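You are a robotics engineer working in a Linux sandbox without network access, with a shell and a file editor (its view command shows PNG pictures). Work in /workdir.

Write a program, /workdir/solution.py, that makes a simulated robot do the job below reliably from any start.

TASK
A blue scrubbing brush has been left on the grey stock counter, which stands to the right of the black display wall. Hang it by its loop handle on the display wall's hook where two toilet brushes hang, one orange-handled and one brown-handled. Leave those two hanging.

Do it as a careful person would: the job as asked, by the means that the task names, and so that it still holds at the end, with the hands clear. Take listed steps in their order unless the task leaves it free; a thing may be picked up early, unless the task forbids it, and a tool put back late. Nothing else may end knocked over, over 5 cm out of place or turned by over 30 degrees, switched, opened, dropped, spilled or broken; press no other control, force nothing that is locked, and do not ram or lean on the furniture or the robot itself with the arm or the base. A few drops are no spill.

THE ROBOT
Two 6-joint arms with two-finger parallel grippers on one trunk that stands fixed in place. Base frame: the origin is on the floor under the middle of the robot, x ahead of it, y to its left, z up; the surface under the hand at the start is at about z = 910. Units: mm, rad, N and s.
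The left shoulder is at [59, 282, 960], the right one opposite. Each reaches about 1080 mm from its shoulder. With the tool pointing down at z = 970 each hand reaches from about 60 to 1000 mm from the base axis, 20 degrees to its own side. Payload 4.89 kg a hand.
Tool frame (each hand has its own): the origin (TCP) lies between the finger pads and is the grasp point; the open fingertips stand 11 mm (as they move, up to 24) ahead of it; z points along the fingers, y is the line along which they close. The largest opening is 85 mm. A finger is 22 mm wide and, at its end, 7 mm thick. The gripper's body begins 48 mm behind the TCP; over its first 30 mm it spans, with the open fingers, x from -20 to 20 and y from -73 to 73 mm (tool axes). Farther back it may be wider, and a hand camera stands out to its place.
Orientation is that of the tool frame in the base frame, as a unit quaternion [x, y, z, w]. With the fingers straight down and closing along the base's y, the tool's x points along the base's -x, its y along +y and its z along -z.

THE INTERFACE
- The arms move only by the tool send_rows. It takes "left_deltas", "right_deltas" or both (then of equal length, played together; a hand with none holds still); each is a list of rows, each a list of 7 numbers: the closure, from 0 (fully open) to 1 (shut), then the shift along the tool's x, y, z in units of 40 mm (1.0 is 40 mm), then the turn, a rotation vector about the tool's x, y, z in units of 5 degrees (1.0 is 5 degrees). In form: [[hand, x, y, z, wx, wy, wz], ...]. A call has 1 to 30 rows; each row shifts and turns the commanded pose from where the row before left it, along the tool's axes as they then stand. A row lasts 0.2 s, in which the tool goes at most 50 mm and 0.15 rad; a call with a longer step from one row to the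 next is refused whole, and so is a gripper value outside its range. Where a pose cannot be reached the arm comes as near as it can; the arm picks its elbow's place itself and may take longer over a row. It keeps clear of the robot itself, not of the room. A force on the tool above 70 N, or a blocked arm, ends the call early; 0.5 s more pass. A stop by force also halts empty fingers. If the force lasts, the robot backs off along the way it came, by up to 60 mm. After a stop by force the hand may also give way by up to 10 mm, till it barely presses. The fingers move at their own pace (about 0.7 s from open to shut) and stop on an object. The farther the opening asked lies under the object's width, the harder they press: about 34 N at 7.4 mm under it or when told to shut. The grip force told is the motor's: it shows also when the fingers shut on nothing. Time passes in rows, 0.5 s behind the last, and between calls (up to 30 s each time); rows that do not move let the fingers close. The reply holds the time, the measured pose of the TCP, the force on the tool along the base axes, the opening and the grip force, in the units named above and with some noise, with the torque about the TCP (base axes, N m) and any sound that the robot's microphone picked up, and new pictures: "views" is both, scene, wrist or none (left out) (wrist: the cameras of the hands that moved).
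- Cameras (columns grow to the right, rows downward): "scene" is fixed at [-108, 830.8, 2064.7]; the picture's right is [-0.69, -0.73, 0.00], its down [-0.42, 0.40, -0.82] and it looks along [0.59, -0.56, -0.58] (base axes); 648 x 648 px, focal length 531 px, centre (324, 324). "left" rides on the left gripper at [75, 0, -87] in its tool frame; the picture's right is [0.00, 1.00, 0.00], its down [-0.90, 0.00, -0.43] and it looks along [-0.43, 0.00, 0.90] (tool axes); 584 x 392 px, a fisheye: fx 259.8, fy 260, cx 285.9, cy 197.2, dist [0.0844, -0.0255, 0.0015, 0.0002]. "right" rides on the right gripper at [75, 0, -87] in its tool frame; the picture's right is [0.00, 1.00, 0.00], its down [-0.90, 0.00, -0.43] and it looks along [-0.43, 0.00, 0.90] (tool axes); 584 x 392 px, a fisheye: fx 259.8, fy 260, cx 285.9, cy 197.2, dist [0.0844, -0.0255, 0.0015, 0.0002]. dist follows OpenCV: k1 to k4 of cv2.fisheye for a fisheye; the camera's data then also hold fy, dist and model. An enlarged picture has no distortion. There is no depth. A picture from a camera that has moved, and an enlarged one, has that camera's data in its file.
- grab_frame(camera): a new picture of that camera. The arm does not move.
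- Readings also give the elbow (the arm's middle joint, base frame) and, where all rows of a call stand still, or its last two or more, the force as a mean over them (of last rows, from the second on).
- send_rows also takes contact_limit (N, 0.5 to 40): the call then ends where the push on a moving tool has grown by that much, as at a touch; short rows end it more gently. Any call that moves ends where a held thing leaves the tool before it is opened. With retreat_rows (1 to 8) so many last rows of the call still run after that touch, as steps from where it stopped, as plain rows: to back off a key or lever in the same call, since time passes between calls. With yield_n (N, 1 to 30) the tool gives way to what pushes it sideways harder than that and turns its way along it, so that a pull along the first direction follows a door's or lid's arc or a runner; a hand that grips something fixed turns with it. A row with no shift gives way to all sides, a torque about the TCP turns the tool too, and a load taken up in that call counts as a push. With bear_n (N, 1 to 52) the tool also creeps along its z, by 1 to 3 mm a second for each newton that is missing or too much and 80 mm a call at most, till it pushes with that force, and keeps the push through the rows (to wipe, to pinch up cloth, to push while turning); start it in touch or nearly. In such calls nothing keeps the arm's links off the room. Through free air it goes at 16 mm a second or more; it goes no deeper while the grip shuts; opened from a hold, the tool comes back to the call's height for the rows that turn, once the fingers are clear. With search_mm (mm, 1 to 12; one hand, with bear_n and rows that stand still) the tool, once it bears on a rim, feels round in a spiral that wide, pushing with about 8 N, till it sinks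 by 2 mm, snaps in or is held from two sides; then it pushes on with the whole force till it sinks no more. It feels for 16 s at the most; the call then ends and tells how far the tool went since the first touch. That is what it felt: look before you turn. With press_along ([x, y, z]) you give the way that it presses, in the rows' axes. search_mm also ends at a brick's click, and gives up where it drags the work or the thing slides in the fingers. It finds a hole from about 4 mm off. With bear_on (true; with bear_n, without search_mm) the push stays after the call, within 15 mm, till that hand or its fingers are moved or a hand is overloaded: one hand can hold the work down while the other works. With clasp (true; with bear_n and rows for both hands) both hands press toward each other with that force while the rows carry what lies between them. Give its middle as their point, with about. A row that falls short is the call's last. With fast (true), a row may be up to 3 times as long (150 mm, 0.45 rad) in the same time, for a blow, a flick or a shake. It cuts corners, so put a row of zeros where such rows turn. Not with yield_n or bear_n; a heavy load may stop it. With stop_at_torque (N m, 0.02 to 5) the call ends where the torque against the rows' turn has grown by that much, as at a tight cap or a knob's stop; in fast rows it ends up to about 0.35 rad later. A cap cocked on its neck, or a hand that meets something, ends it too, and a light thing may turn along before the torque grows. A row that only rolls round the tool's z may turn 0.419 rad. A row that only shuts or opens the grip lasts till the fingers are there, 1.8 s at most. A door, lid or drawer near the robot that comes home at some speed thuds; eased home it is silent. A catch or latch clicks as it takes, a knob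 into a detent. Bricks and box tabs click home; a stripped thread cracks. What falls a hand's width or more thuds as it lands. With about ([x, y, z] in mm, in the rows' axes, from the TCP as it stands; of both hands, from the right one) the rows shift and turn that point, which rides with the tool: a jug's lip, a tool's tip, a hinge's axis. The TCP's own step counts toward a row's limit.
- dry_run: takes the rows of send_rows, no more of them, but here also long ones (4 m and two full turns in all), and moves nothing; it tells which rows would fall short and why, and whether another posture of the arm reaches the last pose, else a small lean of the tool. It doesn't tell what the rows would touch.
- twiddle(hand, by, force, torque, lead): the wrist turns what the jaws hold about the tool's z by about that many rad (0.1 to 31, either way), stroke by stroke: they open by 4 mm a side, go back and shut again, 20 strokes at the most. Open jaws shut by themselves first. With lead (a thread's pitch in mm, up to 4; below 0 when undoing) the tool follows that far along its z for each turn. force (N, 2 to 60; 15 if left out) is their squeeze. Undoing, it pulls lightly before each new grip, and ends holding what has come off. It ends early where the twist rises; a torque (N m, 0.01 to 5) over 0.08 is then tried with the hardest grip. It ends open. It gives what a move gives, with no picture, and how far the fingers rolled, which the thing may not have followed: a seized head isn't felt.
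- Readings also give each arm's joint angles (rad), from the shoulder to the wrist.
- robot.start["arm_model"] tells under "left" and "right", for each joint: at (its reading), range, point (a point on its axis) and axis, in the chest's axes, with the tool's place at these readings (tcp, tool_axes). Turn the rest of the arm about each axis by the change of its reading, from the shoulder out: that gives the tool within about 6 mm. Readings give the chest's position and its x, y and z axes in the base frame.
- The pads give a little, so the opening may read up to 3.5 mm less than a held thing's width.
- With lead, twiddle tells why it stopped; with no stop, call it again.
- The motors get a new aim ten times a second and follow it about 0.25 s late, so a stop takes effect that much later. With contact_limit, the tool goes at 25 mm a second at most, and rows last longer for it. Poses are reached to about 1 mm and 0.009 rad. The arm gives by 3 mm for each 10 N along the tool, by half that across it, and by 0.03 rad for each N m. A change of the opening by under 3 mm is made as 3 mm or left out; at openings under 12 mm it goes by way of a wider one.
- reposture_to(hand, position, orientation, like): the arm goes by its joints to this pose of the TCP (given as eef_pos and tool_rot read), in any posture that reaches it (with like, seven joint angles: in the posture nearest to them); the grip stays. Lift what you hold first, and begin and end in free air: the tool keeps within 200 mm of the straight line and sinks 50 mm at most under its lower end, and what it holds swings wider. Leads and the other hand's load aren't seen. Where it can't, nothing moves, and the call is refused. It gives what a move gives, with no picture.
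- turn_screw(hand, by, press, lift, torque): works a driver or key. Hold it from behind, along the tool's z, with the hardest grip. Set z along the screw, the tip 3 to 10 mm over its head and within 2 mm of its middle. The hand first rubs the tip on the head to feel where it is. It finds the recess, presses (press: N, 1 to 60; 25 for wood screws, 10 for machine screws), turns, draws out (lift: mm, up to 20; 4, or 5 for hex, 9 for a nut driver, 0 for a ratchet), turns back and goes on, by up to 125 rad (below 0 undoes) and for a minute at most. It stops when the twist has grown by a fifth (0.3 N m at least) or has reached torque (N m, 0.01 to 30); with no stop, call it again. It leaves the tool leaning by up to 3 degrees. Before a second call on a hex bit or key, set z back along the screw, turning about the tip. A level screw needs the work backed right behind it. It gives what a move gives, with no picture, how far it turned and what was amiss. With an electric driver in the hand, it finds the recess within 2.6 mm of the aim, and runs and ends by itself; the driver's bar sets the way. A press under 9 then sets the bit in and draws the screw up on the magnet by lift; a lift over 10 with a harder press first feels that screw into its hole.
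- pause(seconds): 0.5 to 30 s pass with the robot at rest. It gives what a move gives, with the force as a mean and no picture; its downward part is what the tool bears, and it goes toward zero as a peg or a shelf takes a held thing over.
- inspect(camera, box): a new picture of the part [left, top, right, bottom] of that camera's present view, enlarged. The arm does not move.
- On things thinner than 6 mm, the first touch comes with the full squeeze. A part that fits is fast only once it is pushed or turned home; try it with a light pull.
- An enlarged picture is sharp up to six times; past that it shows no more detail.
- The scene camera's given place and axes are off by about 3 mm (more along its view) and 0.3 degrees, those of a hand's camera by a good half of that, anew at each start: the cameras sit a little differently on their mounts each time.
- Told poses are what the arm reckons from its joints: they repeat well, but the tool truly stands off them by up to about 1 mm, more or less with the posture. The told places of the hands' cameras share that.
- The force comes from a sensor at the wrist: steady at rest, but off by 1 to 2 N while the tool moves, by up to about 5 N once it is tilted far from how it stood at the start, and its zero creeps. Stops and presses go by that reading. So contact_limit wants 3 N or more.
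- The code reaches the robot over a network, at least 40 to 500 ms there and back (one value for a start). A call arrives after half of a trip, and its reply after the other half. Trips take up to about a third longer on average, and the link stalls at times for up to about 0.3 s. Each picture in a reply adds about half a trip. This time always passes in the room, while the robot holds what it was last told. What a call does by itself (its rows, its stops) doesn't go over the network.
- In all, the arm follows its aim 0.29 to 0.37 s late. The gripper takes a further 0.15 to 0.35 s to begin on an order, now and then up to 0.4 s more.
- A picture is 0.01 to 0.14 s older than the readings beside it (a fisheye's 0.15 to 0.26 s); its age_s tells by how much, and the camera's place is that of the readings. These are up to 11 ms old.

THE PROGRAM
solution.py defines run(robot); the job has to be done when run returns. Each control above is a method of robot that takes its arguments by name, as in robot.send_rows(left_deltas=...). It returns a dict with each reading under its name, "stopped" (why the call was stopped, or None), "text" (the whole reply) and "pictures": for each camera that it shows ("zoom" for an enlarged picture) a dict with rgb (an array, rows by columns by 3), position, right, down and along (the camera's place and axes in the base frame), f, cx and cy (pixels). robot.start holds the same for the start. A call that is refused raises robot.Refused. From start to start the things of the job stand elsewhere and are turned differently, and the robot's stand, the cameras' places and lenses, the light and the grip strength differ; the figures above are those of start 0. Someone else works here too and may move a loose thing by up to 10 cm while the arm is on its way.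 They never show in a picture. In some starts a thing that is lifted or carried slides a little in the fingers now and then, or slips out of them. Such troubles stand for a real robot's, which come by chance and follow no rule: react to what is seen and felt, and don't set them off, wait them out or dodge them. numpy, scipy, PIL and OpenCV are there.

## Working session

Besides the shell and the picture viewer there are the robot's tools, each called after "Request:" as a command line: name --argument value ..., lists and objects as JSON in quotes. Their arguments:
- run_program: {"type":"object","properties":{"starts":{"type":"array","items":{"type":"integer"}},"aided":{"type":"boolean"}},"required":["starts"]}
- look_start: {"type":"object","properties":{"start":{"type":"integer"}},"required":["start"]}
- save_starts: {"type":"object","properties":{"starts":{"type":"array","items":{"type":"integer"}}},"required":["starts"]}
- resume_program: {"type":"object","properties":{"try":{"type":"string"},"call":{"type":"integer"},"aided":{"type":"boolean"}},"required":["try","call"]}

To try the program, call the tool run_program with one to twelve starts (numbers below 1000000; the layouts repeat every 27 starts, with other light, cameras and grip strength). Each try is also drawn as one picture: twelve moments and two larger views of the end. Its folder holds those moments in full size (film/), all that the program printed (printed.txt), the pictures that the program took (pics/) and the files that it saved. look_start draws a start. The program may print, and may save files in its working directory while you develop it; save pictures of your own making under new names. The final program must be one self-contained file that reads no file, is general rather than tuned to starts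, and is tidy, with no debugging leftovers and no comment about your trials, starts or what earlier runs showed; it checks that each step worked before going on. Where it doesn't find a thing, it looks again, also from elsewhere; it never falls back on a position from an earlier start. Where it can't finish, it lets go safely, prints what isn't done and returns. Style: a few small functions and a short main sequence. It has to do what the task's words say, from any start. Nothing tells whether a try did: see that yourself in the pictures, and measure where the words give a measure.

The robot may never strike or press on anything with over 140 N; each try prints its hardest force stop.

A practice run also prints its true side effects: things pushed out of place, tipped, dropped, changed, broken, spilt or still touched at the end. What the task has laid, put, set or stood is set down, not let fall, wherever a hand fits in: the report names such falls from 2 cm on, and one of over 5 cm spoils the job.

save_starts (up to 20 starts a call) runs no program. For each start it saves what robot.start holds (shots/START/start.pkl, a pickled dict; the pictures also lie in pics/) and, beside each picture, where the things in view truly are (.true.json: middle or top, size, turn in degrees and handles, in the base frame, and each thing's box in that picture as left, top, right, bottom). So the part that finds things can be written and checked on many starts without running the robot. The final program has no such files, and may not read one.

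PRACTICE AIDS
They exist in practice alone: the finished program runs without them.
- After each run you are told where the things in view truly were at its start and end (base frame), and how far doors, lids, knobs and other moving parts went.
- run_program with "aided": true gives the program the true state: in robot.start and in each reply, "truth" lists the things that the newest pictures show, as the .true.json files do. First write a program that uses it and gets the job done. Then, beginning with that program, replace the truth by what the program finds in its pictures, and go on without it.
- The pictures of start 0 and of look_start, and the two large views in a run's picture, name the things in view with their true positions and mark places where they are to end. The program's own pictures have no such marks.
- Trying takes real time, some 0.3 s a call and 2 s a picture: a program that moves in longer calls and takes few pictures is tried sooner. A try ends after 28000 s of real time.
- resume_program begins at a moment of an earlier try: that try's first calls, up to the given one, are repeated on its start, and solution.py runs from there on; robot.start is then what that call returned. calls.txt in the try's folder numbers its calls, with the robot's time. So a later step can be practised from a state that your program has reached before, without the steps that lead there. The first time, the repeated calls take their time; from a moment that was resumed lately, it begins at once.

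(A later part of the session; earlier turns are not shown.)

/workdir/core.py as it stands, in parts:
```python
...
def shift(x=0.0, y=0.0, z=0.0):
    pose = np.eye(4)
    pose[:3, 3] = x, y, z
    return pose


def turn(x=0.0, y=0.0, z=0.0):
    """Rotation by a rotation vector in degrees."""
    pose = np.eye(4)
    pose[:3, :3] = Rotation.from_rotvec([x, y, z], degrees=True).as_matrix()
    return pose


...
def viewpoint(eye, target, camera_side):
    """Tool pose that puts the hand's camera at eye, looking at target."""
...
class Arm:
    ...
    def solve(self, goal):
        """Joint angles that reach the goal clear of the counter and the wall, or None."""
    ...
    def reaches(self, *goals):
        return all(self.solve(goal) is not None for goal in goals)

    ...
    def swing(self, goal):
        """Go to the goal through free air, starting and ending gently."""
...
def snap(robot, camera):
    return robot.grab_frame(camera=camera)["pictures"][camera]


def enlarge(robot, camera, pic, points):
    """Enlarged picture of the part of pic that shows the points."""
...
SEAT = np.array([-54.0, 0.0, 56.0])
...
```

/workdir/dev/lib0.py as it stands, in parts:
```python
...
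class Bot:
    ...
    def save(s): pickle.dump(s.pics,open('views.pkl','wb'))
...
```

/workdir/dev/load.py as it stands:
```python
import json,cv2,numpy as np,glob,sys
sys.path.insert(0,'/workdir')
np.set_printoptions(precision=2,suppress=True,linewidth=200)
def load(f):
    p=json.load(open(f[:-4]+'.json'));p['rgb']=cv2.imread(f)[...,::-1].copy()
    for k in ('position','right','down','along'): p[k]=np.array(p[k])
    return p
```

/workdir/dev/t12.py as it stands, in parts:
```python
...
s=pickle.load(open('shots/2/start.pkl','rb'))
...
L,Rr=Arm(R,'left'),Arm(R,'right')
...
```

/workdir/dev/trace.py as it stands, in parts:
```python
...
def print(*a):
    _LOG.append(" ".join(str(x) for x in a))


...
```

Request:
run_program --starts '[57,58,59,60,61,62,63,64,65,66,67,81]' --aided true

```text
start 57: the program ran to its end; ended at 91 s after 47 calls; force stops 0; side effects: none; picture: runs/020_start57/film.png
truly, at the start (base frame, mm): scrubbing brush middle [358.0, -67.0, 952.0], turned -82.0 degrees; brush hook top [607.0, 599.0, 1659.0], turned -90.0 degrees; rubber stamp middle [500.0, -430.0, 949.0], turned -90.0 degrees; light switch rocker middle [828.0, -150.0, 1243.0], turned to 7.0 degrees (shut -7.0, open 7.0); tape dispenser middle [670.0, -250.0, 946.0], turned -96.0 degrees; orange-handled curved toilet brush middle [630.0, 596.0, 1440.0], turned -90.0 degrees; ink pad middle [670.0, -470.0, 918.0], turned -90.0 degrees; delivery card middle [330.0, -470.0, 911.0], turned -86.0 degrees; brown-handled curved toilet brush middle [727.0, 597.0, 1440.0], turned -90.0 degrees; stapler arm middle [748.0, -31.0, 951.0], turned to -0.0 degrees (shut 0.0, open 9.0)
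truly, at the end (base frame, mm): scrubbing brush middle [521.0, 594.0, 1601.0], turned -89.0 degrees; brush hook top [607.0, 599.0, 1659.0], turned -90.0 degrees; brush ticket holder middle [481.0, 607.0, 1754.0], turned to 0.0 degrees (shut 0.0, open 80.0); orange-handled curved toilet brush middle [630.0, 596.0, 1440.0], turned -90.0 degrees; rubber stamp middle [500.0, -430.0, 949.0], turned -90.0 degrees; delivery card middle [330.0, -470.0, 911.0], turned -86.0 degrees; boxed squeegee middle [579.0, 753.0, 1755.0], turned -90.0 degrees; boxed squeegee middle [620.0, 755.0, 1755.0], turned -90.0 degrees; brown-handled curved toilet brush middle [727.0, 597.0, 1440.0], turned -90.0 degrees; boxed squeegee middle [661.0, 756.0, 1755.0], turned -90.0 degrees; ink pad middle [670.0, -470.0, 918.0], turned -90.0 degrees; boxed squeegee middle [702.0, 756.0, 1755.0], turned -90.0 degrees
truly, parts that move: light switch rocker turns from -7 (shut) to 7 (open) degrees: 7 at the start, 7 to 7 on the way, 7 at the end; stapler arm turns from 0 (shut) to 9 (open) degrees: -0 at the start, -0 to -0 on the way, -0 at the end; brush ticket holder turns from 0 (shut) to 80 (open) degrees: 0 at the start, 0 to 0 on the way, 0 at the end; squeegee ticket holder turns from 0 (shut) to 120 (open) degrees: 0 at the start, 0 to 0 on the way, 0 at the end; mop ticket holder turns from 0 (shut) to 120 (open) degrees: 0 at the start, 0 to 0 on the way, 0 at the end
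The scrubbing brush hangs on the hook.

start 58: the program ran to its end; ended at 500 s after 227 calls; force stops 0; side effects: scrubber on the floor; picture: runs/020_start58/film.png
truly, at the start (base frame, mm): scrubbing brush middle [427.0, -218.0, 952.0], turned 11.0 degrees; brush hook top [607.0, 599.0, 1659.0], turned -90.0 degrees; rubber stamp middle [500.0, -430.0, 949.0], turned -90.0 degrees; light switch rocker middle [828.0, -150.0, 1243.0], turned to 7.0 degrees (shut -7.0, open 7.0); tape dispenser middle [670.0, -250.0, 946.0], turned -96.0 degrees; orange-handled curved toilet brush middle [630.0, 596.0, 1440.0], turned -90.0 degrees; ink pad middle [670.0, -470.0, 918.0], turned -90.0 degrees; delivery card middle [330.0, -470.0, 911.0], turned -86.0 degrees; brown-handled curved toilet brush middle [727.0, 597.0, 1440.0], turned -90.0 degrees
truly, at the end (base frame, mm): brush hook top [607.0, 599.0, 1659.0], turned -90.0 degrees; rubber stamp middle [500.0, -430.0, 949.0], turned -90.0 degrees; delivery card middle [330.0, -470.0, 911.0], turned -86.0 degrees; tape dispenser middle [670.0, -250.0, 946.0], turned -96.0 degrees; ink pad middle [670.0, -470.0, 918.0], turned -90.0 degrees; light switch rocker middle [828.0, -150.0, 1243.0], turned to 7.0 degrees (shut -7.0, open 7.0)
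truly, parts that move: light switch rocker turns from -7 (shut) to 7 (open) degrees: 7 at the start, 7 to 7 on the way, 7 at the end; brush ticket holder turns from 0 (shut) to 80 (open) degrees: 0 at the start, 0 to 0 on the way, 0 at the end; squeegee ticket holder turns from 0 (shut) to 120 (open) degrees: 0 at the start, 0 to 0 on the way, 0 at the end; stapler arm turns from 0 (shut) to 9 (open) degrees: -0 at the start, -0 to -0 on the way, -0 at the end; top stock counter drawer slides from 0 (shut) to 475 (open) mm: 0 at the start, 0 to 0 on the way, 0 at the end; second stock counter drawer slides from 0 (shut) to 475 (open) mm: 0 at the start, 0 to 0 on the way, 0 at the end
  #28 t=58.4 left n=10 [425.0, -217.1, 1064.8] F [-0.3, 0.7, -0.5] w 0.0 15.5 STOP stopped in row 8 (left hand): the held thing left the tool; the commanded pose is now the measured one 
Trouble: the brush did not come up.
  #45 t=88.7 right n=10 [423.6, -217.8, 1092.4] F [-0.3, -0.7, 0.0] w 0.0 16.9 STOP stopped in row 10 (right hand): the held thing left the tool; the commanded pose is now the measured one 
Trouble: the brush did not come up.
  #65 t=125.8 right n=6 [429.8, -225.5, 1095.1] F [0.1, -0.6, 0.2] w 0.0 16.6 STOP stopped in row 1 (right hand): the held thing left the tool; the commanded pose is now the measured one 
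Trouble: the right arm did not get there (stopped in row 1 (right hand): the held thing left the tool; the commanded pose is now the measured one).
set_down <[ 364.1 -248.1  921. ] [  25.    0. -120.]>
  #103 t=218.9 left n=10 [347.4, -243.6, 1073.1] F [0.0, 1.0, 0.2] w 0.0 15.3 STOP stopped in row 9 (left hand): the held thing left the tool; the commanded pose is now the measured one 
Trouble: the brush did not come up.
  #120 t=256.6 right n=13 [436.8, -290.4, 1002.8] F [-0.6, -0.5, 0.3] w 0.0 15.5 STOP stopped in row 6 (right hand): the held thing left the tool; the commanded pose is now the measured one 
Trouble: the brush did not come up.
Trouble: the brush could not be picked up.
Trouble: a pose is out of the right arm's reach.
set_down <[ 362.5 -277.9  947.9] [-104.5   -4.2 -108. ]>
set_down <[ 420.8 -109.4  921. ] [-25.   0.   0.]>
  #200 t=441.5 left n=30 [487.1, -29.2, 1137.9] F [0.3, 0.6, -0.7] w 0.0 15.3 STOP stopped in row 8 (left hand): the held thing left the tool; the commanded pose is now the measured one ['heard: thud']
Trouble: the left arm did not get there (stopped in row 8 (left hand): the held thing left the tool; the commanded pose is now the measured one).
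Trouble: the scrubbing brush is not to be seen on the counter.
Not done: the scrubbing brush does not hang on the hook.

start 59: the program ran to its end; ended at 104 s after 51 calls; force stops 0; side effects: none; picture: runs/020_start59/film.png
truly, at the start (base frame, mm): scrubbing brush middle [293.0, 46.0, 952.0], turned 17.0 degrees; brush hook top [607.0, 599.0, 1659.0], turned -90.0 degrees; rubber stamp middle [500.0, -430.0, 949.0], turned -90.0 degrees; light switch rocker middle [828.0, -150.0, 1243.0], turned to 7.0 degrees (shut -7.0, open 7.0); tape dispenser middle [670.0, -250.0, 946.0], turned -96.0 degrees; orange-handled curved toilet brush middle [630.0, 596.0, 1440.0], turned -90.0 degrees; ink pad middle [670.0, -470.0, 918.0], turned -90.0 degrees; delivery card middle [330.0, -470.0, 911.0], turned -86.0 degrees; brown-handled curved toilet brush middle [727.0, 597.0, 1440.0], turned -90.0 degrees
truly, at the end (base frame, mm): scrubbing brush middle [524.0, 593.0, 1601.0], turned -87.0 degrees; brush hook top [607.0, 599.0, 1659.0], turned -90.0 degrees; brush ticket holder middle [481.0, 607.0, 1754.0], turned to 0.0 degrees (shut 0.0, open 80.0); orange-handled curved toilet brush middle [630.0, 596.0, 1440.0], turned -90.0 degrees; rubber stamp middle [500.0, -430.0, 949.0], turned -90.0 degrees; boxed squeegee middle [579.0, 753.0, 1755.0], turned -90.0 degrees; delivery card middle [330.0, -470.0, 911.0], turned -86.0 degrees; boxed squeegee middle [620.0, 755.0, 1755.0], turned -90.0 degrees; brown-handled curved toilet brush middle [727.0, 597.0, 1440.0], turned -90.0 degrees; boxed squeegee middle [661.0, 756.0, 1755.0], turned -90.0 degrees; ink pad middle [670.0, -470.0, 918.0], turned -90.0 degrees; boxed squeegee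 middle [702.0, 756.0, 1755.0], turned -90.0 degrees
truly, parts that move: light switch rocker turns from -7 (shut) to 7 (open) degrees: 7 at the start, 7 to 7 on the way, 7 at the end; brush ticket holder turns from 0 (shut) to 80 (open) degrees: 0 at the start, 0 to 0 on the way, 0 at the end; squeegee ticket holder turns from 0 (shut) to 120 (open) degrees: 0 at the start, 0 to 0 on the way, 0 at the end; stapler arm turns from 0 (shut) to 9 (open) degrees: -0 at the start, -0 to -0 on the way, -0 at the end; top stock counter drawer slides from 0 (shut) to 475 (open) mm: 0 at the start, 0 to 0 on the way, 0 at the end; second stock counter drawer slides from 0 (shut) to 475 (open) mm: 0 at the start, 0 to 0 on the way, 0 at the end; mop ticket holder turns from 0 (shut) to 120 (open) degrees: 0 at the start, 0 to 0 on the way, 0 at the end
The scrubbing brush hangs on the hook.

start 60: the program ran to its end; ended at 95 s after 51 calls; force stops 0; side effects: none; picture: runs/020_start60/film.png
truly, at the start (base frame, mm): scrubbing brush middle [427.0, -40.0, 952.0], turned -37.0 degrees; brush hook top [607.0, 599.0, 1659.0], turned -90.0 degrees; rubber stamp middle [500.0, -430.0, 949.0], turned -90.0 degrees; light switch rocker middle [828.0, -150.0, 1243.0], turned to 7.0 degrees (shut -7.0, open 7.0); tape dispenser middle [670.0, -250.0, 946.0], turned -96.0 degrees; orange-handled curved toilet brush middle [630.0, 596.0, 1440.0], turned -90.0 degrees; ink pad middle [670.0, -470.0, 918.0], turned -90.0 degrees; delivery card middle [330.0, -470.0, 911.0], turned -86.0 degrees; brown-handled curved toilet brush middle [727.0, 597.0, 1440.0], turned -90.0 degrees
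truly, at the end (base frame, mm): scrubbing brush middle [521.0, 594.0, 1601.0], turned -88.0 degrees; brush hook top [607.0, 599.0, 1659.0], turned -90.0 degrees; brush ticket holder middle [481.0, 607.0, 1754.0], turned to 0.0 degrees (shut 0.0, open 80.0); orange-handled curved toilet brush middle [630.0, 596.0, 1440.0], turned -90.0 degrees; rubber stamp middle [500.0, -430.0, 949.0], turned -90.0 degrees; delivery card middle [330.0, -470.0, 911.0], turned -86.0 degrees; boxed squeegee middle [579.0, 753.0, 1755.0], turned -90.0 degrees; boxed squeegee middle [620.0, 755.0, 1755.0], turned -90.0 degrees; brown-handled curved toilet brush middle [727.0, 597.0, 1440.0], turned -90.0 degrees; boxed squeegee middle [661.0, 756.0, 1755.0], turned -90.0 degrees; squeegee ticket holder middle [390.0, 754.0, 1910.0], turned to 0.0 degrees (shut 0.0, open 120.0); ink pad middle [670.0, -470.0, 918.0], turned -90.0 degrees; boxed squeegee middle [702.0, 756.0, 1755.0], turned -90.0 degrees
truly, parts that move: light switch rocker turns from -7 (shut) to 7 (open) degrees: 7 at the start, 7 to 7 on the way, 7 at the end; brush ticket holder turns from 0 (shut) to 80 (open) degrees: 0 at the start, 0 to 0 on the way, 0 at the end; squeegee ticket holder turns from 0 (shut) to 120 (open) degrees: 0 at the start, 0 to 0 on the way, 0 at the end; stapler arm turns from 0 (shut) to 9 (open) degrees: -0 at the start, -0 to -0 on the way, -0 at the end; top stock counter drawer slides from 0 (shut) to 475 (open) mm: 0 at the start, 0 to 0 on the way, 0 at the end; second stock counter drawer slides from 0 (shut) to 475 (open) mm: 0 at the start, 0 to 0 on the way, 0 at the end; mop ticket holder turns from 0 (shut) to 120 (open) degrees: 0 at the start, 0 to 0 on the way, 0 at the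 end
The scrubbing brush hangs on the hook.

start 61: the program ran to its end; ended at 106 s after 60 calls; force stops 0; side effects: none; picture: runs/020_start61/film.png
truly, at the start (base frame, mm): scrubbing brush middle [461.0, -93.0, 952.0], turned -27.0 degrees; brush hook top [657.0, 599.0, 1659.0], turned -90.0 degrees; rubber stamp middle [550.0, -430.0, 949.0], turned -90.0 degrees; tape dispenser middle [720.0, -250.0, 946.0], turned -96.0 degrees; light switch rocker middle [878.0, -150.0, 1243.0], turned to 7.0 degrees (shut -7.0, open 7.0); delivery card middle [380.0, -470.0, 911.0], turned -86.0 degrees; orange-handled curved toilet brush middle [680.0, 596.0, 1440.0], turned -90.0 degrees; ink pad middle [720.0, -470.0, 918.0], turned -90.0 degrees; brown-handled curved toilet brush middle [777.0, 597.0, 1440.0], turned -90.0 degrees
truly, at the end (base frame, mm): scrubbing brush middle [576.0, 594.0, 1601.0], turned -90.0 degrees; brush hook top [657.0, 599.0, 1659.0], turned -90.0 degrees; brush ticket holder middle [531.0, 607.0, 1754.0], turned to 0.0 degrees (shut 0.0, open 80.0); orange-handled curved toilet brush middle [680.0, 596.0, 1440.0], turned -90.0 degrees; delivery card middle [380.0, -470.0, 911.0], turned -86.0 degrees; rubber stamp middle [550.0, -430.0, 949.0], turned -90.0 degrees; boxed squeegee middle [629.0, 753.0, 1755.0], turned -90.0 degrees; boxed squeegee middle [670.0, 755.0, 1755.0], turned -90.0 degrees; brown-handled curved toilet brush middle [777.0, 597.0, 1440.0], turned -90.0 degrees; boxed squeegee middle [711.0, 756.0, 1755.0], turned -90.0 degrees; squeegee ticket holder middle [440.0, 754.0, 1910.0], turned to 0.0 degrees (shut 0.0, open 120.0); boxed squeegee middle [752.0, 756.0, 1755.0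], turned -90.0 degrees
truly, parts that move: light switch rocker turns from -7 (shut) to 7 (open) degrees: 7 at the start, 7 to 7 on the way, 7 at the end; brush ticket holder turns from 0 (shut) to 80 (open) degrees: 0 at the start, 0 to 0 on the way, 0 at the end; squeegee ticket holder turns from 0 (shut) to 120 (open) degrees: 0 at the start, 0 to 0 on the way, 0 at the end; stapler arm turns from 0 (shut) to 9 (open) degrees: -0 at the start, -0 to -0 on the way, -0 at the end; top stock counter drawer slides from 0 (shut) to 475 (open) mm: 0 at the start, 0 to 0 on the way, 0 at the end; second stock counter drawer slides from 0 (shut) to 475 (open) mm: 0 at the start, 0 to 0 on the way, 0 at the end; mop ticket holder turns from 0 (shut) to 120 (open) degrees: 0 at the start, 0 to 0 on the way, 0 at the end
Trouble: the brush is no longer where it was.
The scrubbing brush hangs on the hook.

start 62: the program ran to its end; ended at 108 s after 49 calls; force stops 0; side effects: none; picture: runs/020_start62/film.png
truly, at the start (base frame, mm): scrubbing brush middle [324.0, 26.0, 952.0], turned 12.0 degrees; brush hook top [607.0, 599.0, 1659.0], turned -90.0 degrees; rubber stamp middle [500.0, -430.0, 949.0], turned -90.0 degrees; light switch rocker middle [828.0, -150.0, 1243.0], turned to 7.0 degrees (shut -7.0, open 7.0); tape dispenser middle [670.0, -250.0, 946.0], turned -96.0 degrees; orange-handled curved toilet brush middle [630.0, 596.0, 1440.0], turned -90.0 degrees; ink pad middle [670.0, -470.0, 918.0], turned -90.0 degrees; stapler arm middle [643.0, -31.0, 951.0], turned to -0.0 degrees (shut 0.0, open 9.0); stapler middle [643.0, -30.0, 926.0], turned -78.0 degrees; delivery card middle [330.0, -470.0, 911.0], turned -86.0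 degrees; brown-handled curved toilet brush middle [727.0, 597.0, 1440.0], turned -90.0 degrees
truly, at the end (base frame, mm): scrubbing brush middle [520.0, 594.0, 1601.0], turned -88.0 degrees; brush hook top [607.0, 599.0, 1659.0], turned -90.0 degrees; brush ticket holder middle [481.0, 607.0, 1754.0], turned to 0.0 degrees (shut 0.0, open 80.0); orange-handled curved toilet brush middle [630.0, 596.0, 1440.0], turned -90.0 degrees; rubber stamp middle [500.0, -430.0, 949.0], turned -90.0 degrees; delivery card middle [330.0, -470.0, 911.0], turned -86.0 degrees; boxed squeegee middle [579.0, 753.0, 1755.0], turned -90.0 degrees; boxed squeegee middle [620.0, 755.0, 1755.0], turned -90.0 degrees; brown-handled curved toilet brush middle [727.0, 597.0, 1440.0], turned -90.0 degrees; boxed squeegee middle [661.0, 756.0, 1755.0], turned -90.0 degrees; ink pad middle [670.0, -470.0, 918.0], turned -90.0 degrees; boxed squeegee middle [702.0, 756.0, 1755.0], turned -90.0 degrees
truly, parts that move: light switch rocker turns from -7 (shut) to 7 (open) degrees: 7 at the start, 7 to 7 on the way, 7 at the end; stapler arm turns from 0 (shut) to 9 (open) degrees: -0 at the start, -0 to -0 on the way, -0 at the end; brush ticket holder turns from 0 (shut) to 80 (open) degrees: 0 at the start, 0 to 0 on the way, 0 at the end; squeegee ticket holder turns from 0 (shut) to 120 (open) degrees: 0 at the start, 0 to 0 on the way, 0 at the end; top stock counter drawer slides from 0 (shut) to 475 (open) mm: 0 at the start, 0 to 0 on the way, 0 at the end; second stock counter drawer slides from 0 (shut) to 475 (open) mm: 0 at the start, 0 to 0 on the way, 0 at the end; mop ticket holder turns from 0 (shut) to 120 (open) degrees: 0 at the start, 0 to 0 on the way, 0 at the end
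The scrubbing brush hangs on the hook.

start 63: the program ran to its end; ended at 131 s after 61 calls; force stops 0; side effects: none; picture: runs/020_start63/film.png
truly, at the start (base frame, mm): scrubbing brush middle [379.0, 35.0, 952.0], turned -166.0 degrees; brush hook top [607.0, 599.0, 1659.0], turned -90.0 degrees; rubber stamp middle [500.0, -430.0, 949.0], turned -90.0 degrees; light switch rocker middle [828.0, -150.0, 1243.0], turned to 7.0 degrees (shut -7.0, open 7.0); tape dispenser middle [670.0, -250.0, 946.0], turned -96.0 degrees; orange-handled curved toilet brush middle [630.0, 596.0, 1440.0], turned -90.0 degrees; ink pad middle [670.0, -470.0, 918.0], turned -90.0 degrees; stapler arm middle [680.0, -61.0, 951.0], turned to -0.0 degrees (shut 0.0, open 9.0); stapler middle [680.0, -60.0, 926.0], turned -78.0 degrees; delivery card middle [330.0, -470.0, 911.0], turned -86.0 degrees; brown-handled curved toilet brush middle [727.0, 597.0, 1440.0], turned -90.0 degrees
truly, at the end (base frame, mm): scrubbing brush middle [522.0, 594.0, 1601.0], turned -88.0 degrees; brush hook top [607.0, 599.0, 1659.0], turned -90.0 degrees; brush ticket holder middle [481.0, 607.0, 1754.0], turned to 0.0 degrees (shut 0.0, open 80.0); orange-handled curved toilet brush middle [630.0, 596.0, 1440.0], turned -90.0 degrees; rubber stamp middle [500.0, -430.0, 949.0], turned -90.0 degrees; delivery card middle [330.0, -470.0, 911.0], turned -86.0 degrees; boxed squeegee middle [579.0, 753.0, 1755.0], turned -90.0 degrees; boxed squeegee middle [620.0, 755.0, 1755.0], turned -90.0 degrees; brown-handled curved toilet brush middle [727.0, 597.0, 1440.0], turned -90.0 degrees; boxed squeegee middle [661.0, 756.0, 1755.0], turned -90.0 degrees; squeegee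 ticket holder middle [390.0, 754.0, 1910.0], turned to 0.0 degrees (shut 0.0, open 120.0); ink pad middle [670.0, -470.0, 918.0], turned -90.0 degrees; boxed squeegee middle [702.0, 756.0, 1755.0], turned -90.0 degrees
truly, parts that move: light switch rocker turns from -7 (shut) to 7 (open) degrees: 7 at the start, 7 to 7 on the way, 7 at the end; stapler arm turns from 0 (shut) to 9 (open) degrees: -0 at the start, -0 to -0 on the way, -0 at the end; brush ticket holder turns from 0 (shut) to 80 (open) degrees: 0 at the start, 0 to 0 on the way, 0 at the end; squeegee ticket holder turns from 0 (shut) to 120 (open) degrees: 0 at the start, 0 to 0 on the way, 0 at the end; top stock counter drawer slides from 0 (shut) to 475 (open) mm: 0 at the start, 0 to 0 on the way, 0 at the end; second stock counter drawer slides from 0 (shut) to 475 (open) mm: 0 at the start, 0 to 0 on the way, 0 at the end; mop ticket holder turns from 0 (shut) to 120 (open) degrees: 0 at the start, 0 to 0 on the way, 0 at the end
Trouble: the brush is no longer where it was.
The scrubbing brush hangs on the hook.

start 64: the program ran to its end; ended at 117 s after 58 calls; force stops 0; side effects: none; picture: runs/020_start64/film.png
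truly, at the start (base frame, mm): scrubbing brush middle [345.0, -19.0, 952.0], turned -80.0 degrees; brush hook top [607.0, 599.0, 1659.0], turned -90.0 degrees; rubber stamp middle [500.0, -430.0, 949.0], turned -90.0 degrees; light switch rocker middle [828.0, -150.0, 1243.0], turned to 7.0 degrees (shut -7.0, open 7.0); tape dispenser middle [670.0, -250.0, 946.0], turned -96.0 degrees; orange-handled curved toilet brush middle [630.0, 596.0, 1440.0], turned -90.0 degrees; ink pad middle [670.0, -470.0, 918.0], turned -90.0 degrees; delivery card middle [330.0, -470.0, 911.0], turned -86.0 degrees; brown-handled curved toilet brush middle [727.0, 597.0, 1440.0], turned -90.0 degrees; stapler arm middle [717.0, -31.0, 951.0], turned to -0.0 degrees (shut 0.0, open 9.0); stapler middle [717.0, -30.0, 926.0], turned -78.0 degrees
truly, at the end (base frame, mm): scrubbing brush middle [523.0, 594.0, 1601.0], turned -88.0 degrees; brush hook top [607.0, 599.0, 1659.0], turned -90.0 degrees; brush ticket holder middle [481.0, 607.0, 1754.0], turned to 0.0 degrees (shut 0.0, open 80.0); orange-handled curved toilet brush middle [630.0, 596.0, 1440.0], turned -90.0 degrees; rubber stamp middle [500.0, -430.0, 949.0], turned -90.0 degrees; boxed squeegee middle [579.0, 753.0, 1755.0], turned -90.0 degrees; delivery card middle [330.0, -470.0, 911.0], turned -86.0 degrees; boxed squeegee middle [620.0, 755.0, 1755.0], turned -90.0 degrees; brown-handled curved toilet brush middle [727.0, 597.0, 1440.0], turned -90.0 degrees; boxed squeegee middle [661.0, 756.0, 1755.0], turned -90.0 degrees; squeegee ticket holder middle [390.0, 754.0, 1910.0], turned to 0.0 degrees (shut 0.0, open 120.0); ink pad middle [670.0, -470.0, 918.0], turned -90.0 degrees; boxed squeegee middle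 [702.0, 756.0, 1755.0], turned -90.0 degrees
truly, parts that move: light switch rocker turns from -7 (shut) to 7 (open) degrees: 7 at the start, 7 to 7 on the way, 7 at the end; stapler arm turns from 0 (shut) to 9 (open) degrees: -0 at the start, -0 to -0 on the way, -0 at the end; brush ticket holder turns from 0 (shut) to 80 (open) degrees: 0 at the start, 0 to 0 on the way, 0 at the end; squeegee ticket holder turns from 0 (shut) to 120 (open) degrees: 0 at the start, 0 to 0 on the way, 0 at the end; top stock counter drawer slides from 0 (shut) to 475 (open) mm: 0 at the start, 0 to 0 on the way, 0 at the end; second stock counter drawer slides from 0 (shut) to 475 (open) mm: 0 at the start, 0 to 0 on the way, 0 at the end; second squeegee ticket holder turns from 0 (shut) to 120 (open) degrees: 0 at the start, 0 to 0 on the way, 0 at the end; mop ticket holder turns from 0 (shut) to 120 (open) degrees: 0 at the start, 0 to 0 on the way, 0 at the end
Trouble: the brush is no longer where it was.
The scrubbing brush hangs on the hook.

start 65: the program ran to its end; ended at 118 s after 63 calls; force stops 0; side effects: none; picture: runs/020_start65/film.png
truly, at the start (base frame, mm): scrubbing brush middle [462.0, -142.0, 952.0], turned 27.0 degrees; brush hook top [607.0, 649.0, 1659.0], turned -90.0 degrees; rubber stamp middle [500.0, -380.0, 949.0], turned -90.0 degrees; tape dispenser middle [670.0, -200.0, 946.0], turned -96.0 degrees; light switch rocker middle [828.0, -100.0, 1243.0], turned to 7.0 degrees (shut -7.0, open 7.0); ink pad middle [670.0, -420.0, 918.0], turned -90.0 degrees; delivery card middle [330.0, -420.0, 911.0], turned -86.0 degrees; stapler arm middle [608.0, 19.0, 951.0], turned to -0.0 degrees (shut 0.0, open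 9.0); orange-handled curved toilet brush middle [630.0, 646.0, 1440.0], turned -90.0 degrees; stapler middle [608.0, 20.0, 926.0], turned -78.0 degrees
truly, at the end (base frame, mm): scrubbing brush middle [520.0, 643.0, 1601.0], turned -86.0 degrees; brush hook top [607.0, 649.0, 1659.0], turned -90.0 degrees; brush ticket holder middle [481.0, 657.0, 1754.0], turned to 0.0 degrees (shut 0.0, open 80.0); orange-handled curved toilet brush middle [630.0, 646.0, 1440.0], turned -90.0 degrees; rubber stamp middle [500.0, -380.0, 949.0], turned -90.0 degrees; delivery card middle [330.0, -420.0, 911.0], turned -86.0 degrees; boxed squeegee middle [579.0, 803.0, 1755.0], turned -90.0 degrees; boxed squeegee middle [620.0, 805.0, 1755.0], turned -90.0 degrees; brown-handled curved toilet brush middle [727.0, 647.0, 1440.0], turned -90.0 degrees; boxed squeegee middle [661.0, 806.0, 1755.0], turned -90.0 degrees; ink pad middle [670.0, -420.0, 918.0], turned -90.0 degrees; boxed squeegee middle [702.0, 806.0, 1755.0], turned -90.0 degrees; measuring jug middle [640.0, -680.0, 982.0], turned 110.0 degrees
truly, parts that move: light switch rocker turns from -7 (shut) to 7 (open) degrees: 7 at the start, 7 to 7 on the way, 7 at the end; stapler arm turns from 0 (shut) to 9 (open) degrees: -0 at the start, -0 to -0 on the way, -0 at the end; brush ticket holder turns from 0 (shut) to 80 (open) degrees: 0 at the start, 0 to 0 on the way, 0 at the end; squeegee ticket holder turns from 0 (shut) to 120 (open) degrees: 0 at the start, 0 to 0 on the way, 0 at the end; top stock counter drawer slides from 0 (shut) to 475 (open) mm: 0 at the start, 0 to 0 on the way, 0 at the end; second stock counter drawer slides from 0 (shut) to 475 (open) mm: 0 at the start, 0 to 0 on the way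, 0 at the end; mop ticket holder turns from 0 (shut) to 120 (open) degrees: 0 at the start, 0 to 0 on the way, 0 at the end
Trouble: the brush is no longer where it was.
The scrubbing brush hangs on the hook.

start 66: the program ran to its end; ended at 195 s after 84 calls; force stops 0; side effects: none; picture: runs/020_start66/film.png
truly, at the start (base frame, mm): scrubbing brush middle [360.0, -152.0, 952.0], turned -166.0 degrees; brush hook top [657.0, 649.0, 1659.0], turned -90.0 degrees; rubber stamp middle [550.0, -380.0, 949.0], turned -90.0 degrees; delivery card middle [380.0, -420.0, 911.0], turned -86.0 degrees; tape dispenser middle [720.0, -200.0, 946.0], turned -96.0 degrees; ink pad middle [720.0, -420.0, 918.0], turned -90.0 degrees; light switch rocker middle [878.0, -100.0, 1243.0], turned to 7.0 degrees (shut -7.0, open 7.0); stapler arm middle [730.0, 64.0, 951.0], turned to -0.0 degrees (shut 0.0, open 9.0); orange-handled curved toilet brush middle [680.0, 646.0, 1440.0], turned -90.0 degrees; stapler middle [730.0, 65.0, 926.0], turned -78.0 degrees
truly, at the end (base frame, mm): scrubbing brush middle [570.0, 643.0, 1601.0], turned -91.0 degrees; brush hook top [657.0, 649.0, 1659.0], turned -90.0 degrees; brush ticket holder middle [531.0, 657.0, 1754.0], turned to 0.0 degrees (shut 0.0, open 80.0); orange-handled curved toilet brush middle [680.0, 646.0, 1440.0], turned -90.0 degrees; delivery card middle [380.0, -420.0, 911.0], turned -86.0 degrees; rubber stamp middle [550.0, -380.0, 949.0], turned -90.0 degrees; boxed squeegee middle [629.0, 803.0, 1755.0], turned -90.0 degrees; boxed squeegee middle [670.0, 805.0, 1755.0], turned -90.0 degrees; brown-handled curved toilet brush middle [777.0, 647.0, 1440.0], turned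 -90.0 degrees; boxed squeegee middle [711.0, 806.0, 1755.0], turned -90.0 degrees; squeegee ticket holder middle [440.0, 804.0, 1910.0], turned to 0.0 degrees (shut 0.0, open 120.0); boxed squeegee middle [752.0, 806.0, 1755.0], turned -90.0 degrees
truly, parts that move: light switch rocker turns from -7 (shut) to 7 (open) degrees: 7 at the start, 7 to 7 on the way, 7 at the end; stapler arm turns from 0 (shut) to 9 (open) degrees: -0 at the start, -0 to -0 on the way, -0 at the end; brush ticket holder turns from 0 (shut) to 80 (open) degrees: 0 at the start, 0 to 0 on the way, 0 at the end; squeegee ticket holder turns from 0 (shut) to 120 (open) degrees: 0 at the start, 0 to 0 on the way, 0 at the end; top stock counter drawer slides from 0 (shut) to 475 (open) mm: 0 at the start, 0 to 0 on the way, 0 at the end; second stock counter drawer slides from 0 (shut) to 475 (open) mm: 0 at the start, 0 to 0 on the way, 0 at the end; mop ticket holder turns from 0 (shut) to 120 (open) degrees: 0 at the start, 0 to 0 on the way, 0 at the end
  #24 t=59.5 left n=10 [353.7, -150.5, 1049.1] F [-2.8, 1.6, 0.1] w 0.0 22.3 STOP stopped in row 6 (left hand): the held thing left the tool; the commanded pose is now the measured one 
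Trouble: the brush did not come up.
  #41 t=100.9 left n=10 [348.8, -128.2, 1039.3] F [-3.2, 1.3, 0.1] w 0.0 23.2 STOP stopped in row 6 (left hand): the held thing left the tool; the commanded pose is now the measured one 
Trouble: the brush did not come up.
The scrubbing brush hangs on the hook.

start 67: the program ran to its end; ended at 104 s after 48 calls; force stops 0; side effects: none; picture: runs/020_start67/film.png
truly, at the start (base frame, mm): scrubbing brush middle [395.0, -259.0, 952.0], turned 123.0 degrees; brush hook top [607.0, 599.0, 1659.0], turned -90.0 degrees; rubber stamp middle [500.0, -430.0, 949.0], turned -90.0 degrees; light switch rocker middle [828.0, -150.0, 1243.0], turned to 7.0 degrees (shut -7.0, open 7.0); tape dispenser middle [670.0, -250.0, 946.0], turned -96.0 degrees; orange-handled curved toilet brush middle [630.0, 596.0, 1440.0], turned -90.0 degrees; ink pad middle [670.0, -470.0, 918.0], turned -90.0 degrees; delivery card middle [330.0, -470.0, 911.0], turned -86.0 degrees; stapler arm middle [680.0, 25.0, 951.0], turned to -0.0 degrees (shut 0.0, open 9.0); brown-handled curved toilet brush middle [727.0, 597.0, 1440.0], turned -90.0 degrees; stapler middle [680.0, 26.0, 926.0], turned -78.0 degrees
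truly, at the end (base frame, mm): scrubbing brush middle [522.0, 594.0, 1601.0], turned -88.0 degrees; brush hook top [607.0, 599.0, 1659.0], turned -90.0 degrees; brush ticket holder middle [481.0, 607.0, 1754.0], turned to 0.0 degrees (shut 0.0, open 80.0); orange-handled curved toilet brush middle [630.0, 596.0, 1440.0], turned -90.0 degrees; rubber stamp middle [500.0, -430.0, 949.0], turned -90.0 degrees; delivery card middle [330.0, -470.0, 911.0], turned -86.0 degrees; boxed squeegee middle [579.0, 753.0, 1755.0], turned -90.0 degrees; boxed squeegee middle [620.0, 755.0, 1755.0], turned -90.0 degrees; brown-handled curved toilet brush middle [727.0, 597.0, 1440.0], turned -90.0 degrees; boxed squeegee middle [661.0, 756.0, 1755.0], turned -90.0 degrees; ink pad middle [670.0, -470.0, 918.0], turned -90.0 degrees; boxed squeegee middle [702.0, 756.0, 1755.0], turned -90.0 degrees
truly, parts that move: light switch rocker turns from -7 (shut) to 7 (open) degrees: 7 at the start, 7 to 7 on the way, 7 at the end; stapler arm turns from 0 (shut) to 9 (open) degrees: -0 at the start, -0 to -0 on the way, -0 at the end; brush ticket holder turns from 0 (shut) to 80 (open) degrees: 0 at the start, 0 to 0 on the way, 0 at the end; squeegee ticket holder turns from 0 (shut) to 120 (open) degrees: 0 at the start, 0 to 0 on the way, 0 at the end; top stock counter drawer slides from 0 (shut) to 475 (open) mm: 0 at the start, 0 to 0 on the way, 0 at the end; second stock counter drawer slides from 0 (shut) to 475 (open) mm: 0 at the start, 0 to 0 on the way, 0 at the end; mop ticket holder turns from 0 (shut) to 120 (open) degrees: 0 at the start, 0 to 0 on the way, 0 at the end
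The scrubbing brush hangs on the hook.

start 81: the program ran to its end; ended at 111 s after 59 calls; force stops 0; side effects: none; picture: runs/020_start81/film.png
truly, at the start (base frame, mm): scrubbing brush middle [337.0, -56.0, 952.0], turned -40.0 degrees; brush hook top [607.0, 599.0, 1659.0], turned -90.0 degrees; rubber stamp middle [500.0, -430.0, 949.0], turned -90.0 degrees; light switch rocker middle [828.0, -150.0, 1243.0], turned to 7.0 degrees (shut -7.0, open 7.0); tape dispenser middle [670.0, -250.0, 946.0], turned -96.0 degrees; orange-handled curved toilet brush middle [630.0, 596.0, 1440.0], turned -90.0 degrees; ink pad middle [670.0, -470.0, 918.0], turned -90.0 degrees; stapler arm middle [633.0, -31.0, 951.0], turned to -0.0 degrees (shut 0.0, open 9.0); stapler middle [633.0, -30.0, 926.0], turned -78.0 degrees; delivery card middle [330.0, -470.0, 911.0], turned -86.0 degrees; brown-handled curved toilet brush middle [727.0, 597.0, 1440.0], turned -90.0 degrees
truly, at the end (base frame, mm): scrubbing brush middle [520.0, 594.0, 1601.0], turned -89.0 degrees; brush hook top [607.0, 599.0, 1659.0], turned -90.0 degrees; brush ticket holder middle [481.0, 607.0, 1754.0], turned to 0.0 degrees (shut 0.0, open 80.0); orange-handled curved toilet brush middle [630.0, 596.0, 1440.0], turned -90.0 degrees; rubber stamp middle [500.0, -430.0, 949.0], turned -90.0 degrees; delivery card middle [330.0, -470.0, 911.0], turned -86.0 degrees; boxed squeegee middle [579.0, 753.0, 1755.0], turned -90.0 degrees; boxed squeegee middle [620.0, 755.0, 1755.0], turned -90.0 degrees; brown-handled curved toilet brush middle [727.0, 597.0, 1440.0], turned -90.0 degrees; boxed squeegee middle [661.0, 756.0, 1755.0], turned -90.0 degrees; squeegee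 ticket holder middle [390.0, 754.0, 1910.0], turned to 0.0 degrees (shut 0.0, open 120.0); ink pad middle [670.0, -470.0, 918.0], turned -90.0 degrees; boxed squeegee middle [702.0, 756.0, 1755.0], turned -90.0 degrees
truly, parts that move: light switch rocker turns from -7 (shut) to 7 (open) degrees: 7 at the start, 7 to 7 on the way, 7 at the end; stapler arm turns from 0 (shut) to 9 (open) degrees: -0 at the start, -0 to -0 on the way, -0 at the end; brush ticket holder turns from 0 (shut) to 80 (open) degrees: 0 at the start, 0 to 0 on the way, 0 at the end; squeegee ticket holder turns from 0 (shut) to 120 (open) degrees: 0 at the start, 0 to 0 on the way, 0 at the end; top stock counter drawer slides from 0 (shut) to 475 (open) mm: 0 at the start, 0 to 0 on the way, 0 at the end; second stock counter drawer slides from 0 (shut) to 475 (open) mm: 0 at the start, 0 to 0 on the way, 0 at the end; mop ticket holder turns from 0 (shut) to 120 (open) degrees: 0 at the start, 0 to 0 on the way, 0 at the end
Trouble: the brush is no longer where it was.
The scrubbing brush hangs on the hook.
```

```bash
cd /workdir; cp core.py dev/core_v20.py; grep -n "truth\|left the tool" runs/020_start58/log.txt | cut -c1-100 | awk -F'truth' '{k=$2; if(k!=p||k=="")print; p=k}' | head -50; cat > dev/t23.py <<'E'
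import sys; sys.path.insert(0,'/workdir/dev')
from t12 import *
hook=shift(452,599,1657); L.wall=757
H=lambda side: turn(x=-20*side)@turn(x=90*side)@turn(z=-90*side)@shift(*-SEAT)
for side in (1,-1):
  for yaw in (0,180):
    G=shift(0,0,75.7)@turn(x=90*side)@turn(z=yaw)@turn(y=180)
    t=hook@shift(70,0,0)@H(side)@G
    print('side',side,'yaw',yaw,'tool x',t[:3,0].round(2),'z',t[:3,2].round(2),[None if (q:=L.solve(hook@shift(x,0,z)@H(side)@G)) is None else q.round(2) for x,z in ((70,0),(-55,22),(-70,-100))])
    for x in (280,360,440,520):
        print('  x',x,' | '.join(''.join('#' if L.reaches(*(shift(x,y,910+up)@turn(z=a)@G@shift(z=-b) for up,b in ((0,0),(0,60),(110,60),(110,0)))) else '.' for a in range(-180,180,15)) for y in (40,-60,-160,-260)))
E
python dev/t23.py
```

```text
2:  truth [427.0, -218.0, 952.0] 11.0 0 [[417.0, -219.0, 985.0]]
32:  #28 t=58.4 left n=10 [425.0, -217.1, 1064.8] F [-0.3, 0.7, -0.5] w 0.0 15.5 STOP stopped in row
37:  truth [424.0, -217.0, 952.0] 13.0 0 [[415.0, -219.0, 985.0]]
54:  #45 t=88.7 right n=10 [423.6, -217.8, 1092.4] F [-0.3, -0.7, 0.0] w 0.0 16.9 STOP stopped in ro
60:  truth [429.0, -227.0, 952.0] 25.0 0 [[420.0, -231.0, 985.0]]
78:  truth [439.0, -227.0, 963.0] 13.0 41 [[433.0, -251.0, 988.0]]
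80:  #65 t=125.8 right n=6 [429.8, -225.5, 1095.1] F [0.1, -0.6, 0.2] w 0.0 16.6 STOP stopped in row
81:Trouble: the right arm did not get there (stopped in row 1 (right hand): the held thing left the 
86:  truth [467.0, -204.0, 936.0] -29.0 106 [[444.0, -228.0, 926.0]]
104:  truth [468.0, -205.0, 1086.0] -29.0 106 [[445.0, -228.0, 1076.0]]
107:  truth [338.0, -233.0, 1060.0] -122.0 10 [[338.0, -222.0, 1092.0]]
116:  truth [350.0, -240.0, 952.0] -114.0 0 [[353.0, -232.0, 985.0]]
128:  #103 t=218.9 left n=10 [347.4, -243.6, 1073.1] F [0.0, 1.0, 0.2] w 0.0 15.3 STOP stopped in ro
133:  truth [399.0, -289.0, 936.0] -105.0 106 [[432.0, -288.0, 926.0]]
150:  #120 t=256.6 right n=13 [436.8, -290.4, 1002.8] F [-0.6, -0.5, 0.3] w 0.0 15.5 STOP stopped in
160:  truth [401.0, -291.0, 936.0] -108.0 106 [[434.0, -292.0, 926.0]]
190:  truth [402.0, -291.0, 1085.0] -108.0 106 [[435.0, -292.0, 1075.0]]
195:  truth [401.0, -292.0, 1081.0] -107.0 98 [[435.0, -293.0, 1076.0]]
204:  truth [406.0, -293.0, 936.0] -107.0 106 [[439.0, -294.0, 926.0]]
222:  truth [405.0, -293.0, 1084.0] -107.0 102 [[438.0, -294.0, 1077.0]]
225:  truth [421.0, -85.0, 1057.0] 2.0 17 [[411.0, -76.0, 1088.0]]
234:  truth [422.0, -86.0, 952.0] -6.0 0 [[412.0, -85.0, 985.0]]
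247:  truth [422.0, -85.0, 1061.0] -6.0 0 [[413.0, -84.0, 1094.0]]
249:  #200 t=441.5 left n=30 [487.1, -29.2, 1137.9] F [0.3, 0.6, -0.7] w 0.0 15.3 STOP stopped in ro
250:Trouble: the left arm did not get there (stopped in row 8 (left hand): the held thing left the t
253:  truth [523.0, 233.0, 26.0] -168.0 106 [[538.0, 204.0, 16.0]]
side 1 yaw 0 tool x [-0.    0.34  0.94] z [1. 0. 0.] [array([-1.11, -0.33,  1.5 ,  2.75,  0.46, -2.79]), None, None]
  x 280 ..........#############. | ..........#......#####.. | ..................###... | ........................
  x 360 ...........####.#######. | ..........#.......####.. | ...................##... | ....................#...
  x 440 ...........##.......###. | ....................##.. | ....................#... | ........................
  x 520 ......................#. | ........................ | ........................ | ........................
side 1 yaw 180 tool x [ 0.   -0.34 -0.94] z [1. 0. 0.] [array([-1.11, -0.33,  1.5 ,  2.75,  0.46,  0.35]), None, None]
  x 280 ..........#############. | ..........#......#####.. | ..................###... | ........................
  x 360 ...........####.#######. | ..........#.......####.. | ...................##... | ....................#...
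  x 440 ...........##.......###. | ....................##.. | ....................#... | ........................
  x 520 ......................#. | ........................ | ........................ | ........................
side -1 yaw 0 tool x [-0.   -0.34  0.94] z [ 1. -0.  0.] [None, None, None]
  x 280 ###########...........## | .....#####............#. | ......###............... | ........................
  x 360 ###.#######............# | ......####............#. | .......##............... | ........#...............
  x 440 #.......###............# | ........##.............. | ........#............... | ........................
  x 520 ..........#............. | ........................ | ........................ | ........................
side -1 yaw 180 tool x [ 0.    0.34 -0.94] z [ 1. -0.  0.] [None, None, None]
  x 280 ###########...........## | .....#####............#. | ......###............... | ........................
  x 360 ###.#######............# | ......####............#. | .......##............... | ........#...............
  x 440 #.......###............# | ........##.............. | ........#............... | ........................
  x 520 ..........#............. | ........................ | ........................ | ........................
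```

```bash
cd /workdir; python - <<'E'
import sys; sys.path.insert(0,'dev')
from t12 import *
for j in s['arm_model']['left']['joints'] if 'joints' in s['arm_model']['left'] else [s['arm_model']['left']]: print(j)
E
cat > dev/floorlook.py <<'E'


def _run(robot):
    from PIL import Image
    L = Arm(robot, "left")
    Arm.HIGH[1] = 2.9
    for i, (eye, target) in enumerate((((420, 330, 1330), (480, 300, 0)), ((380, 330, 1100), (440, 300, 0)))):
        L.swing(viewpoint(eye, target, (-1, 0, 0)))
        pic = snap(robot, "left")
        Image.fromarray(pic["rgb"]).save(f"floor{i}.png")
        z = enlarge(robot, "left", pic, [(x, y, 0) for x in (100, 800) for y in (50, 650)])
        Image.fromarray(z["rgb"]).save(f"floorzoom{i}.png")
    Image.fromarray(snap(robot, "scene")["rgb"]).save("floorscene.png")
E
cat core.py dev/trace.py dev/floorlook.py > solution.py; sed -n 198,204p runs/020_start58/calls.txt
```

```text
{'at': [0.00908, -0.06615, 0.0, 1.4118, 1.34582, 1.57097, 0.00855], 'range': [[-2.96706, 2.96706], [-1.65806, 1.95477], [0.0, 0.0], [0.03491, 2.86234], [-1.15192, 4.76475], [-2.96706, 2.96706], [-3.05433, 3.05433]], 'point': [[60.0, 420.0, 0.0], [58.8, 282.0, 0.0], [58.8, 282.0, 0.0], [31.9, 413.3, 424.1], [414.0, 409.8, 511.6], [412.8, 282.8, 511.6], [512.8, 281.9, 411.6]], 'axis': [[0.0, 0.0, -1.0], [0.009, 1.0, 0.0], [0.0, 0.0, 0.0], [0.009, 1.0, 0.0], [-0.009, -1.0, 0.0], [1.0, -0.009, 0.0001], [-0.0001, -0.0001, 1.0]], 'slides': [False, False, False, False, False, False, False], 'tcp': [512.8, 281.9, 269.5], 'tool_axes': [[-1.0, 0.0006, -0.0001], [0.0006, 1.0, 0.0001], [0.0001, 0.0001, -1.0]]}
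198 439.1 s send_rows
199 439.1 s grab_frame
200 441.5 s send_rows
201 443.0 s send_rows
202 444.1 s send_rows
203 444.1 s grab_frame
204 451.0 s send_rows
```

Request:
resume_program --try "017_start31" --call 82 --aided true

```text
start 31: the program ran to its end; ended at 172 s after 7 calls; force stops 0; side effects: scrubber on the floor; picture: runs/021_start31/film.png
truly, at the start (base frame, mm): scrubbing brush middle [427.0, -218.0, 952.0], turned 11.0 degrees; brush hook top [607.0, 599.0, 1659.0], turned -90.0 degrees; rubber stamp middle [500.0, -430.0, 949.0], turned -90.0 degrees; light switch rocker middle [828.0, -150.0, 1243.0], turned to 7.0 degrees (shut -7.0, open 7.0); tape dispenser middle [670.0, -250.0, 946.0], turned -96.0 degrees; orange-handled curved toilet brush middle [630.0, 596.0, 1440.0], turned -90.0 degrees; ink pad middle [670.0, -470.0, 918.0], turned -90.0 degrees; delivery card middle [330.0, -470.0, 911.0], turned -86.0 degrees; brown-handled curved toilet brush middle [727.0, 597.0, 1440.0], turned -90.0 degrees
truly, at the end (base frame, mm): scrubbing brush middle [344.0, 212.0, 26.0], turned 67.0 degrees; brush hook top [607.0, 599.0, 1659.0], turned -90.0 degrees; rubber stamp middle [500.0, -430.0, 949.0], turned -90.0 degrees; delivery card middle [330.0, -470.0, 911.0], turned -86.0 degrees; ink pad middle [670.0, -470.0, 918.0], turned -90.0 degrees
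truly, parts that move: light switch rocker turns from -7 (shut) to 7 (open) degrees: 7 at the start, 7 to 7 on the way, 7 at the end; brush ticket holder turns from 0 (shut) to 80 (open) degrees: 0 at the start, 0 to 0 on the way, 0 at the end; squeegee ticket holder turns from 0 (shut) to 120 (open) degrees: 0 at the start, 0 to 0 on the way, 0 at the end; stapler arm turns from 0 (shut) to 9 (open) degrees: -0 at the start, -0 to -0 on the way, -0 at the end; top stock counter drawer slides from 0 (shut) to 475 (open) mm: 0 at the start, 0 to 0 on the way, 0 at the end; second stock counter drawer slides from 0 (shut) to 475 (open) mm: 0 at the start, 0 to 0 on the way, 0 at the end
```

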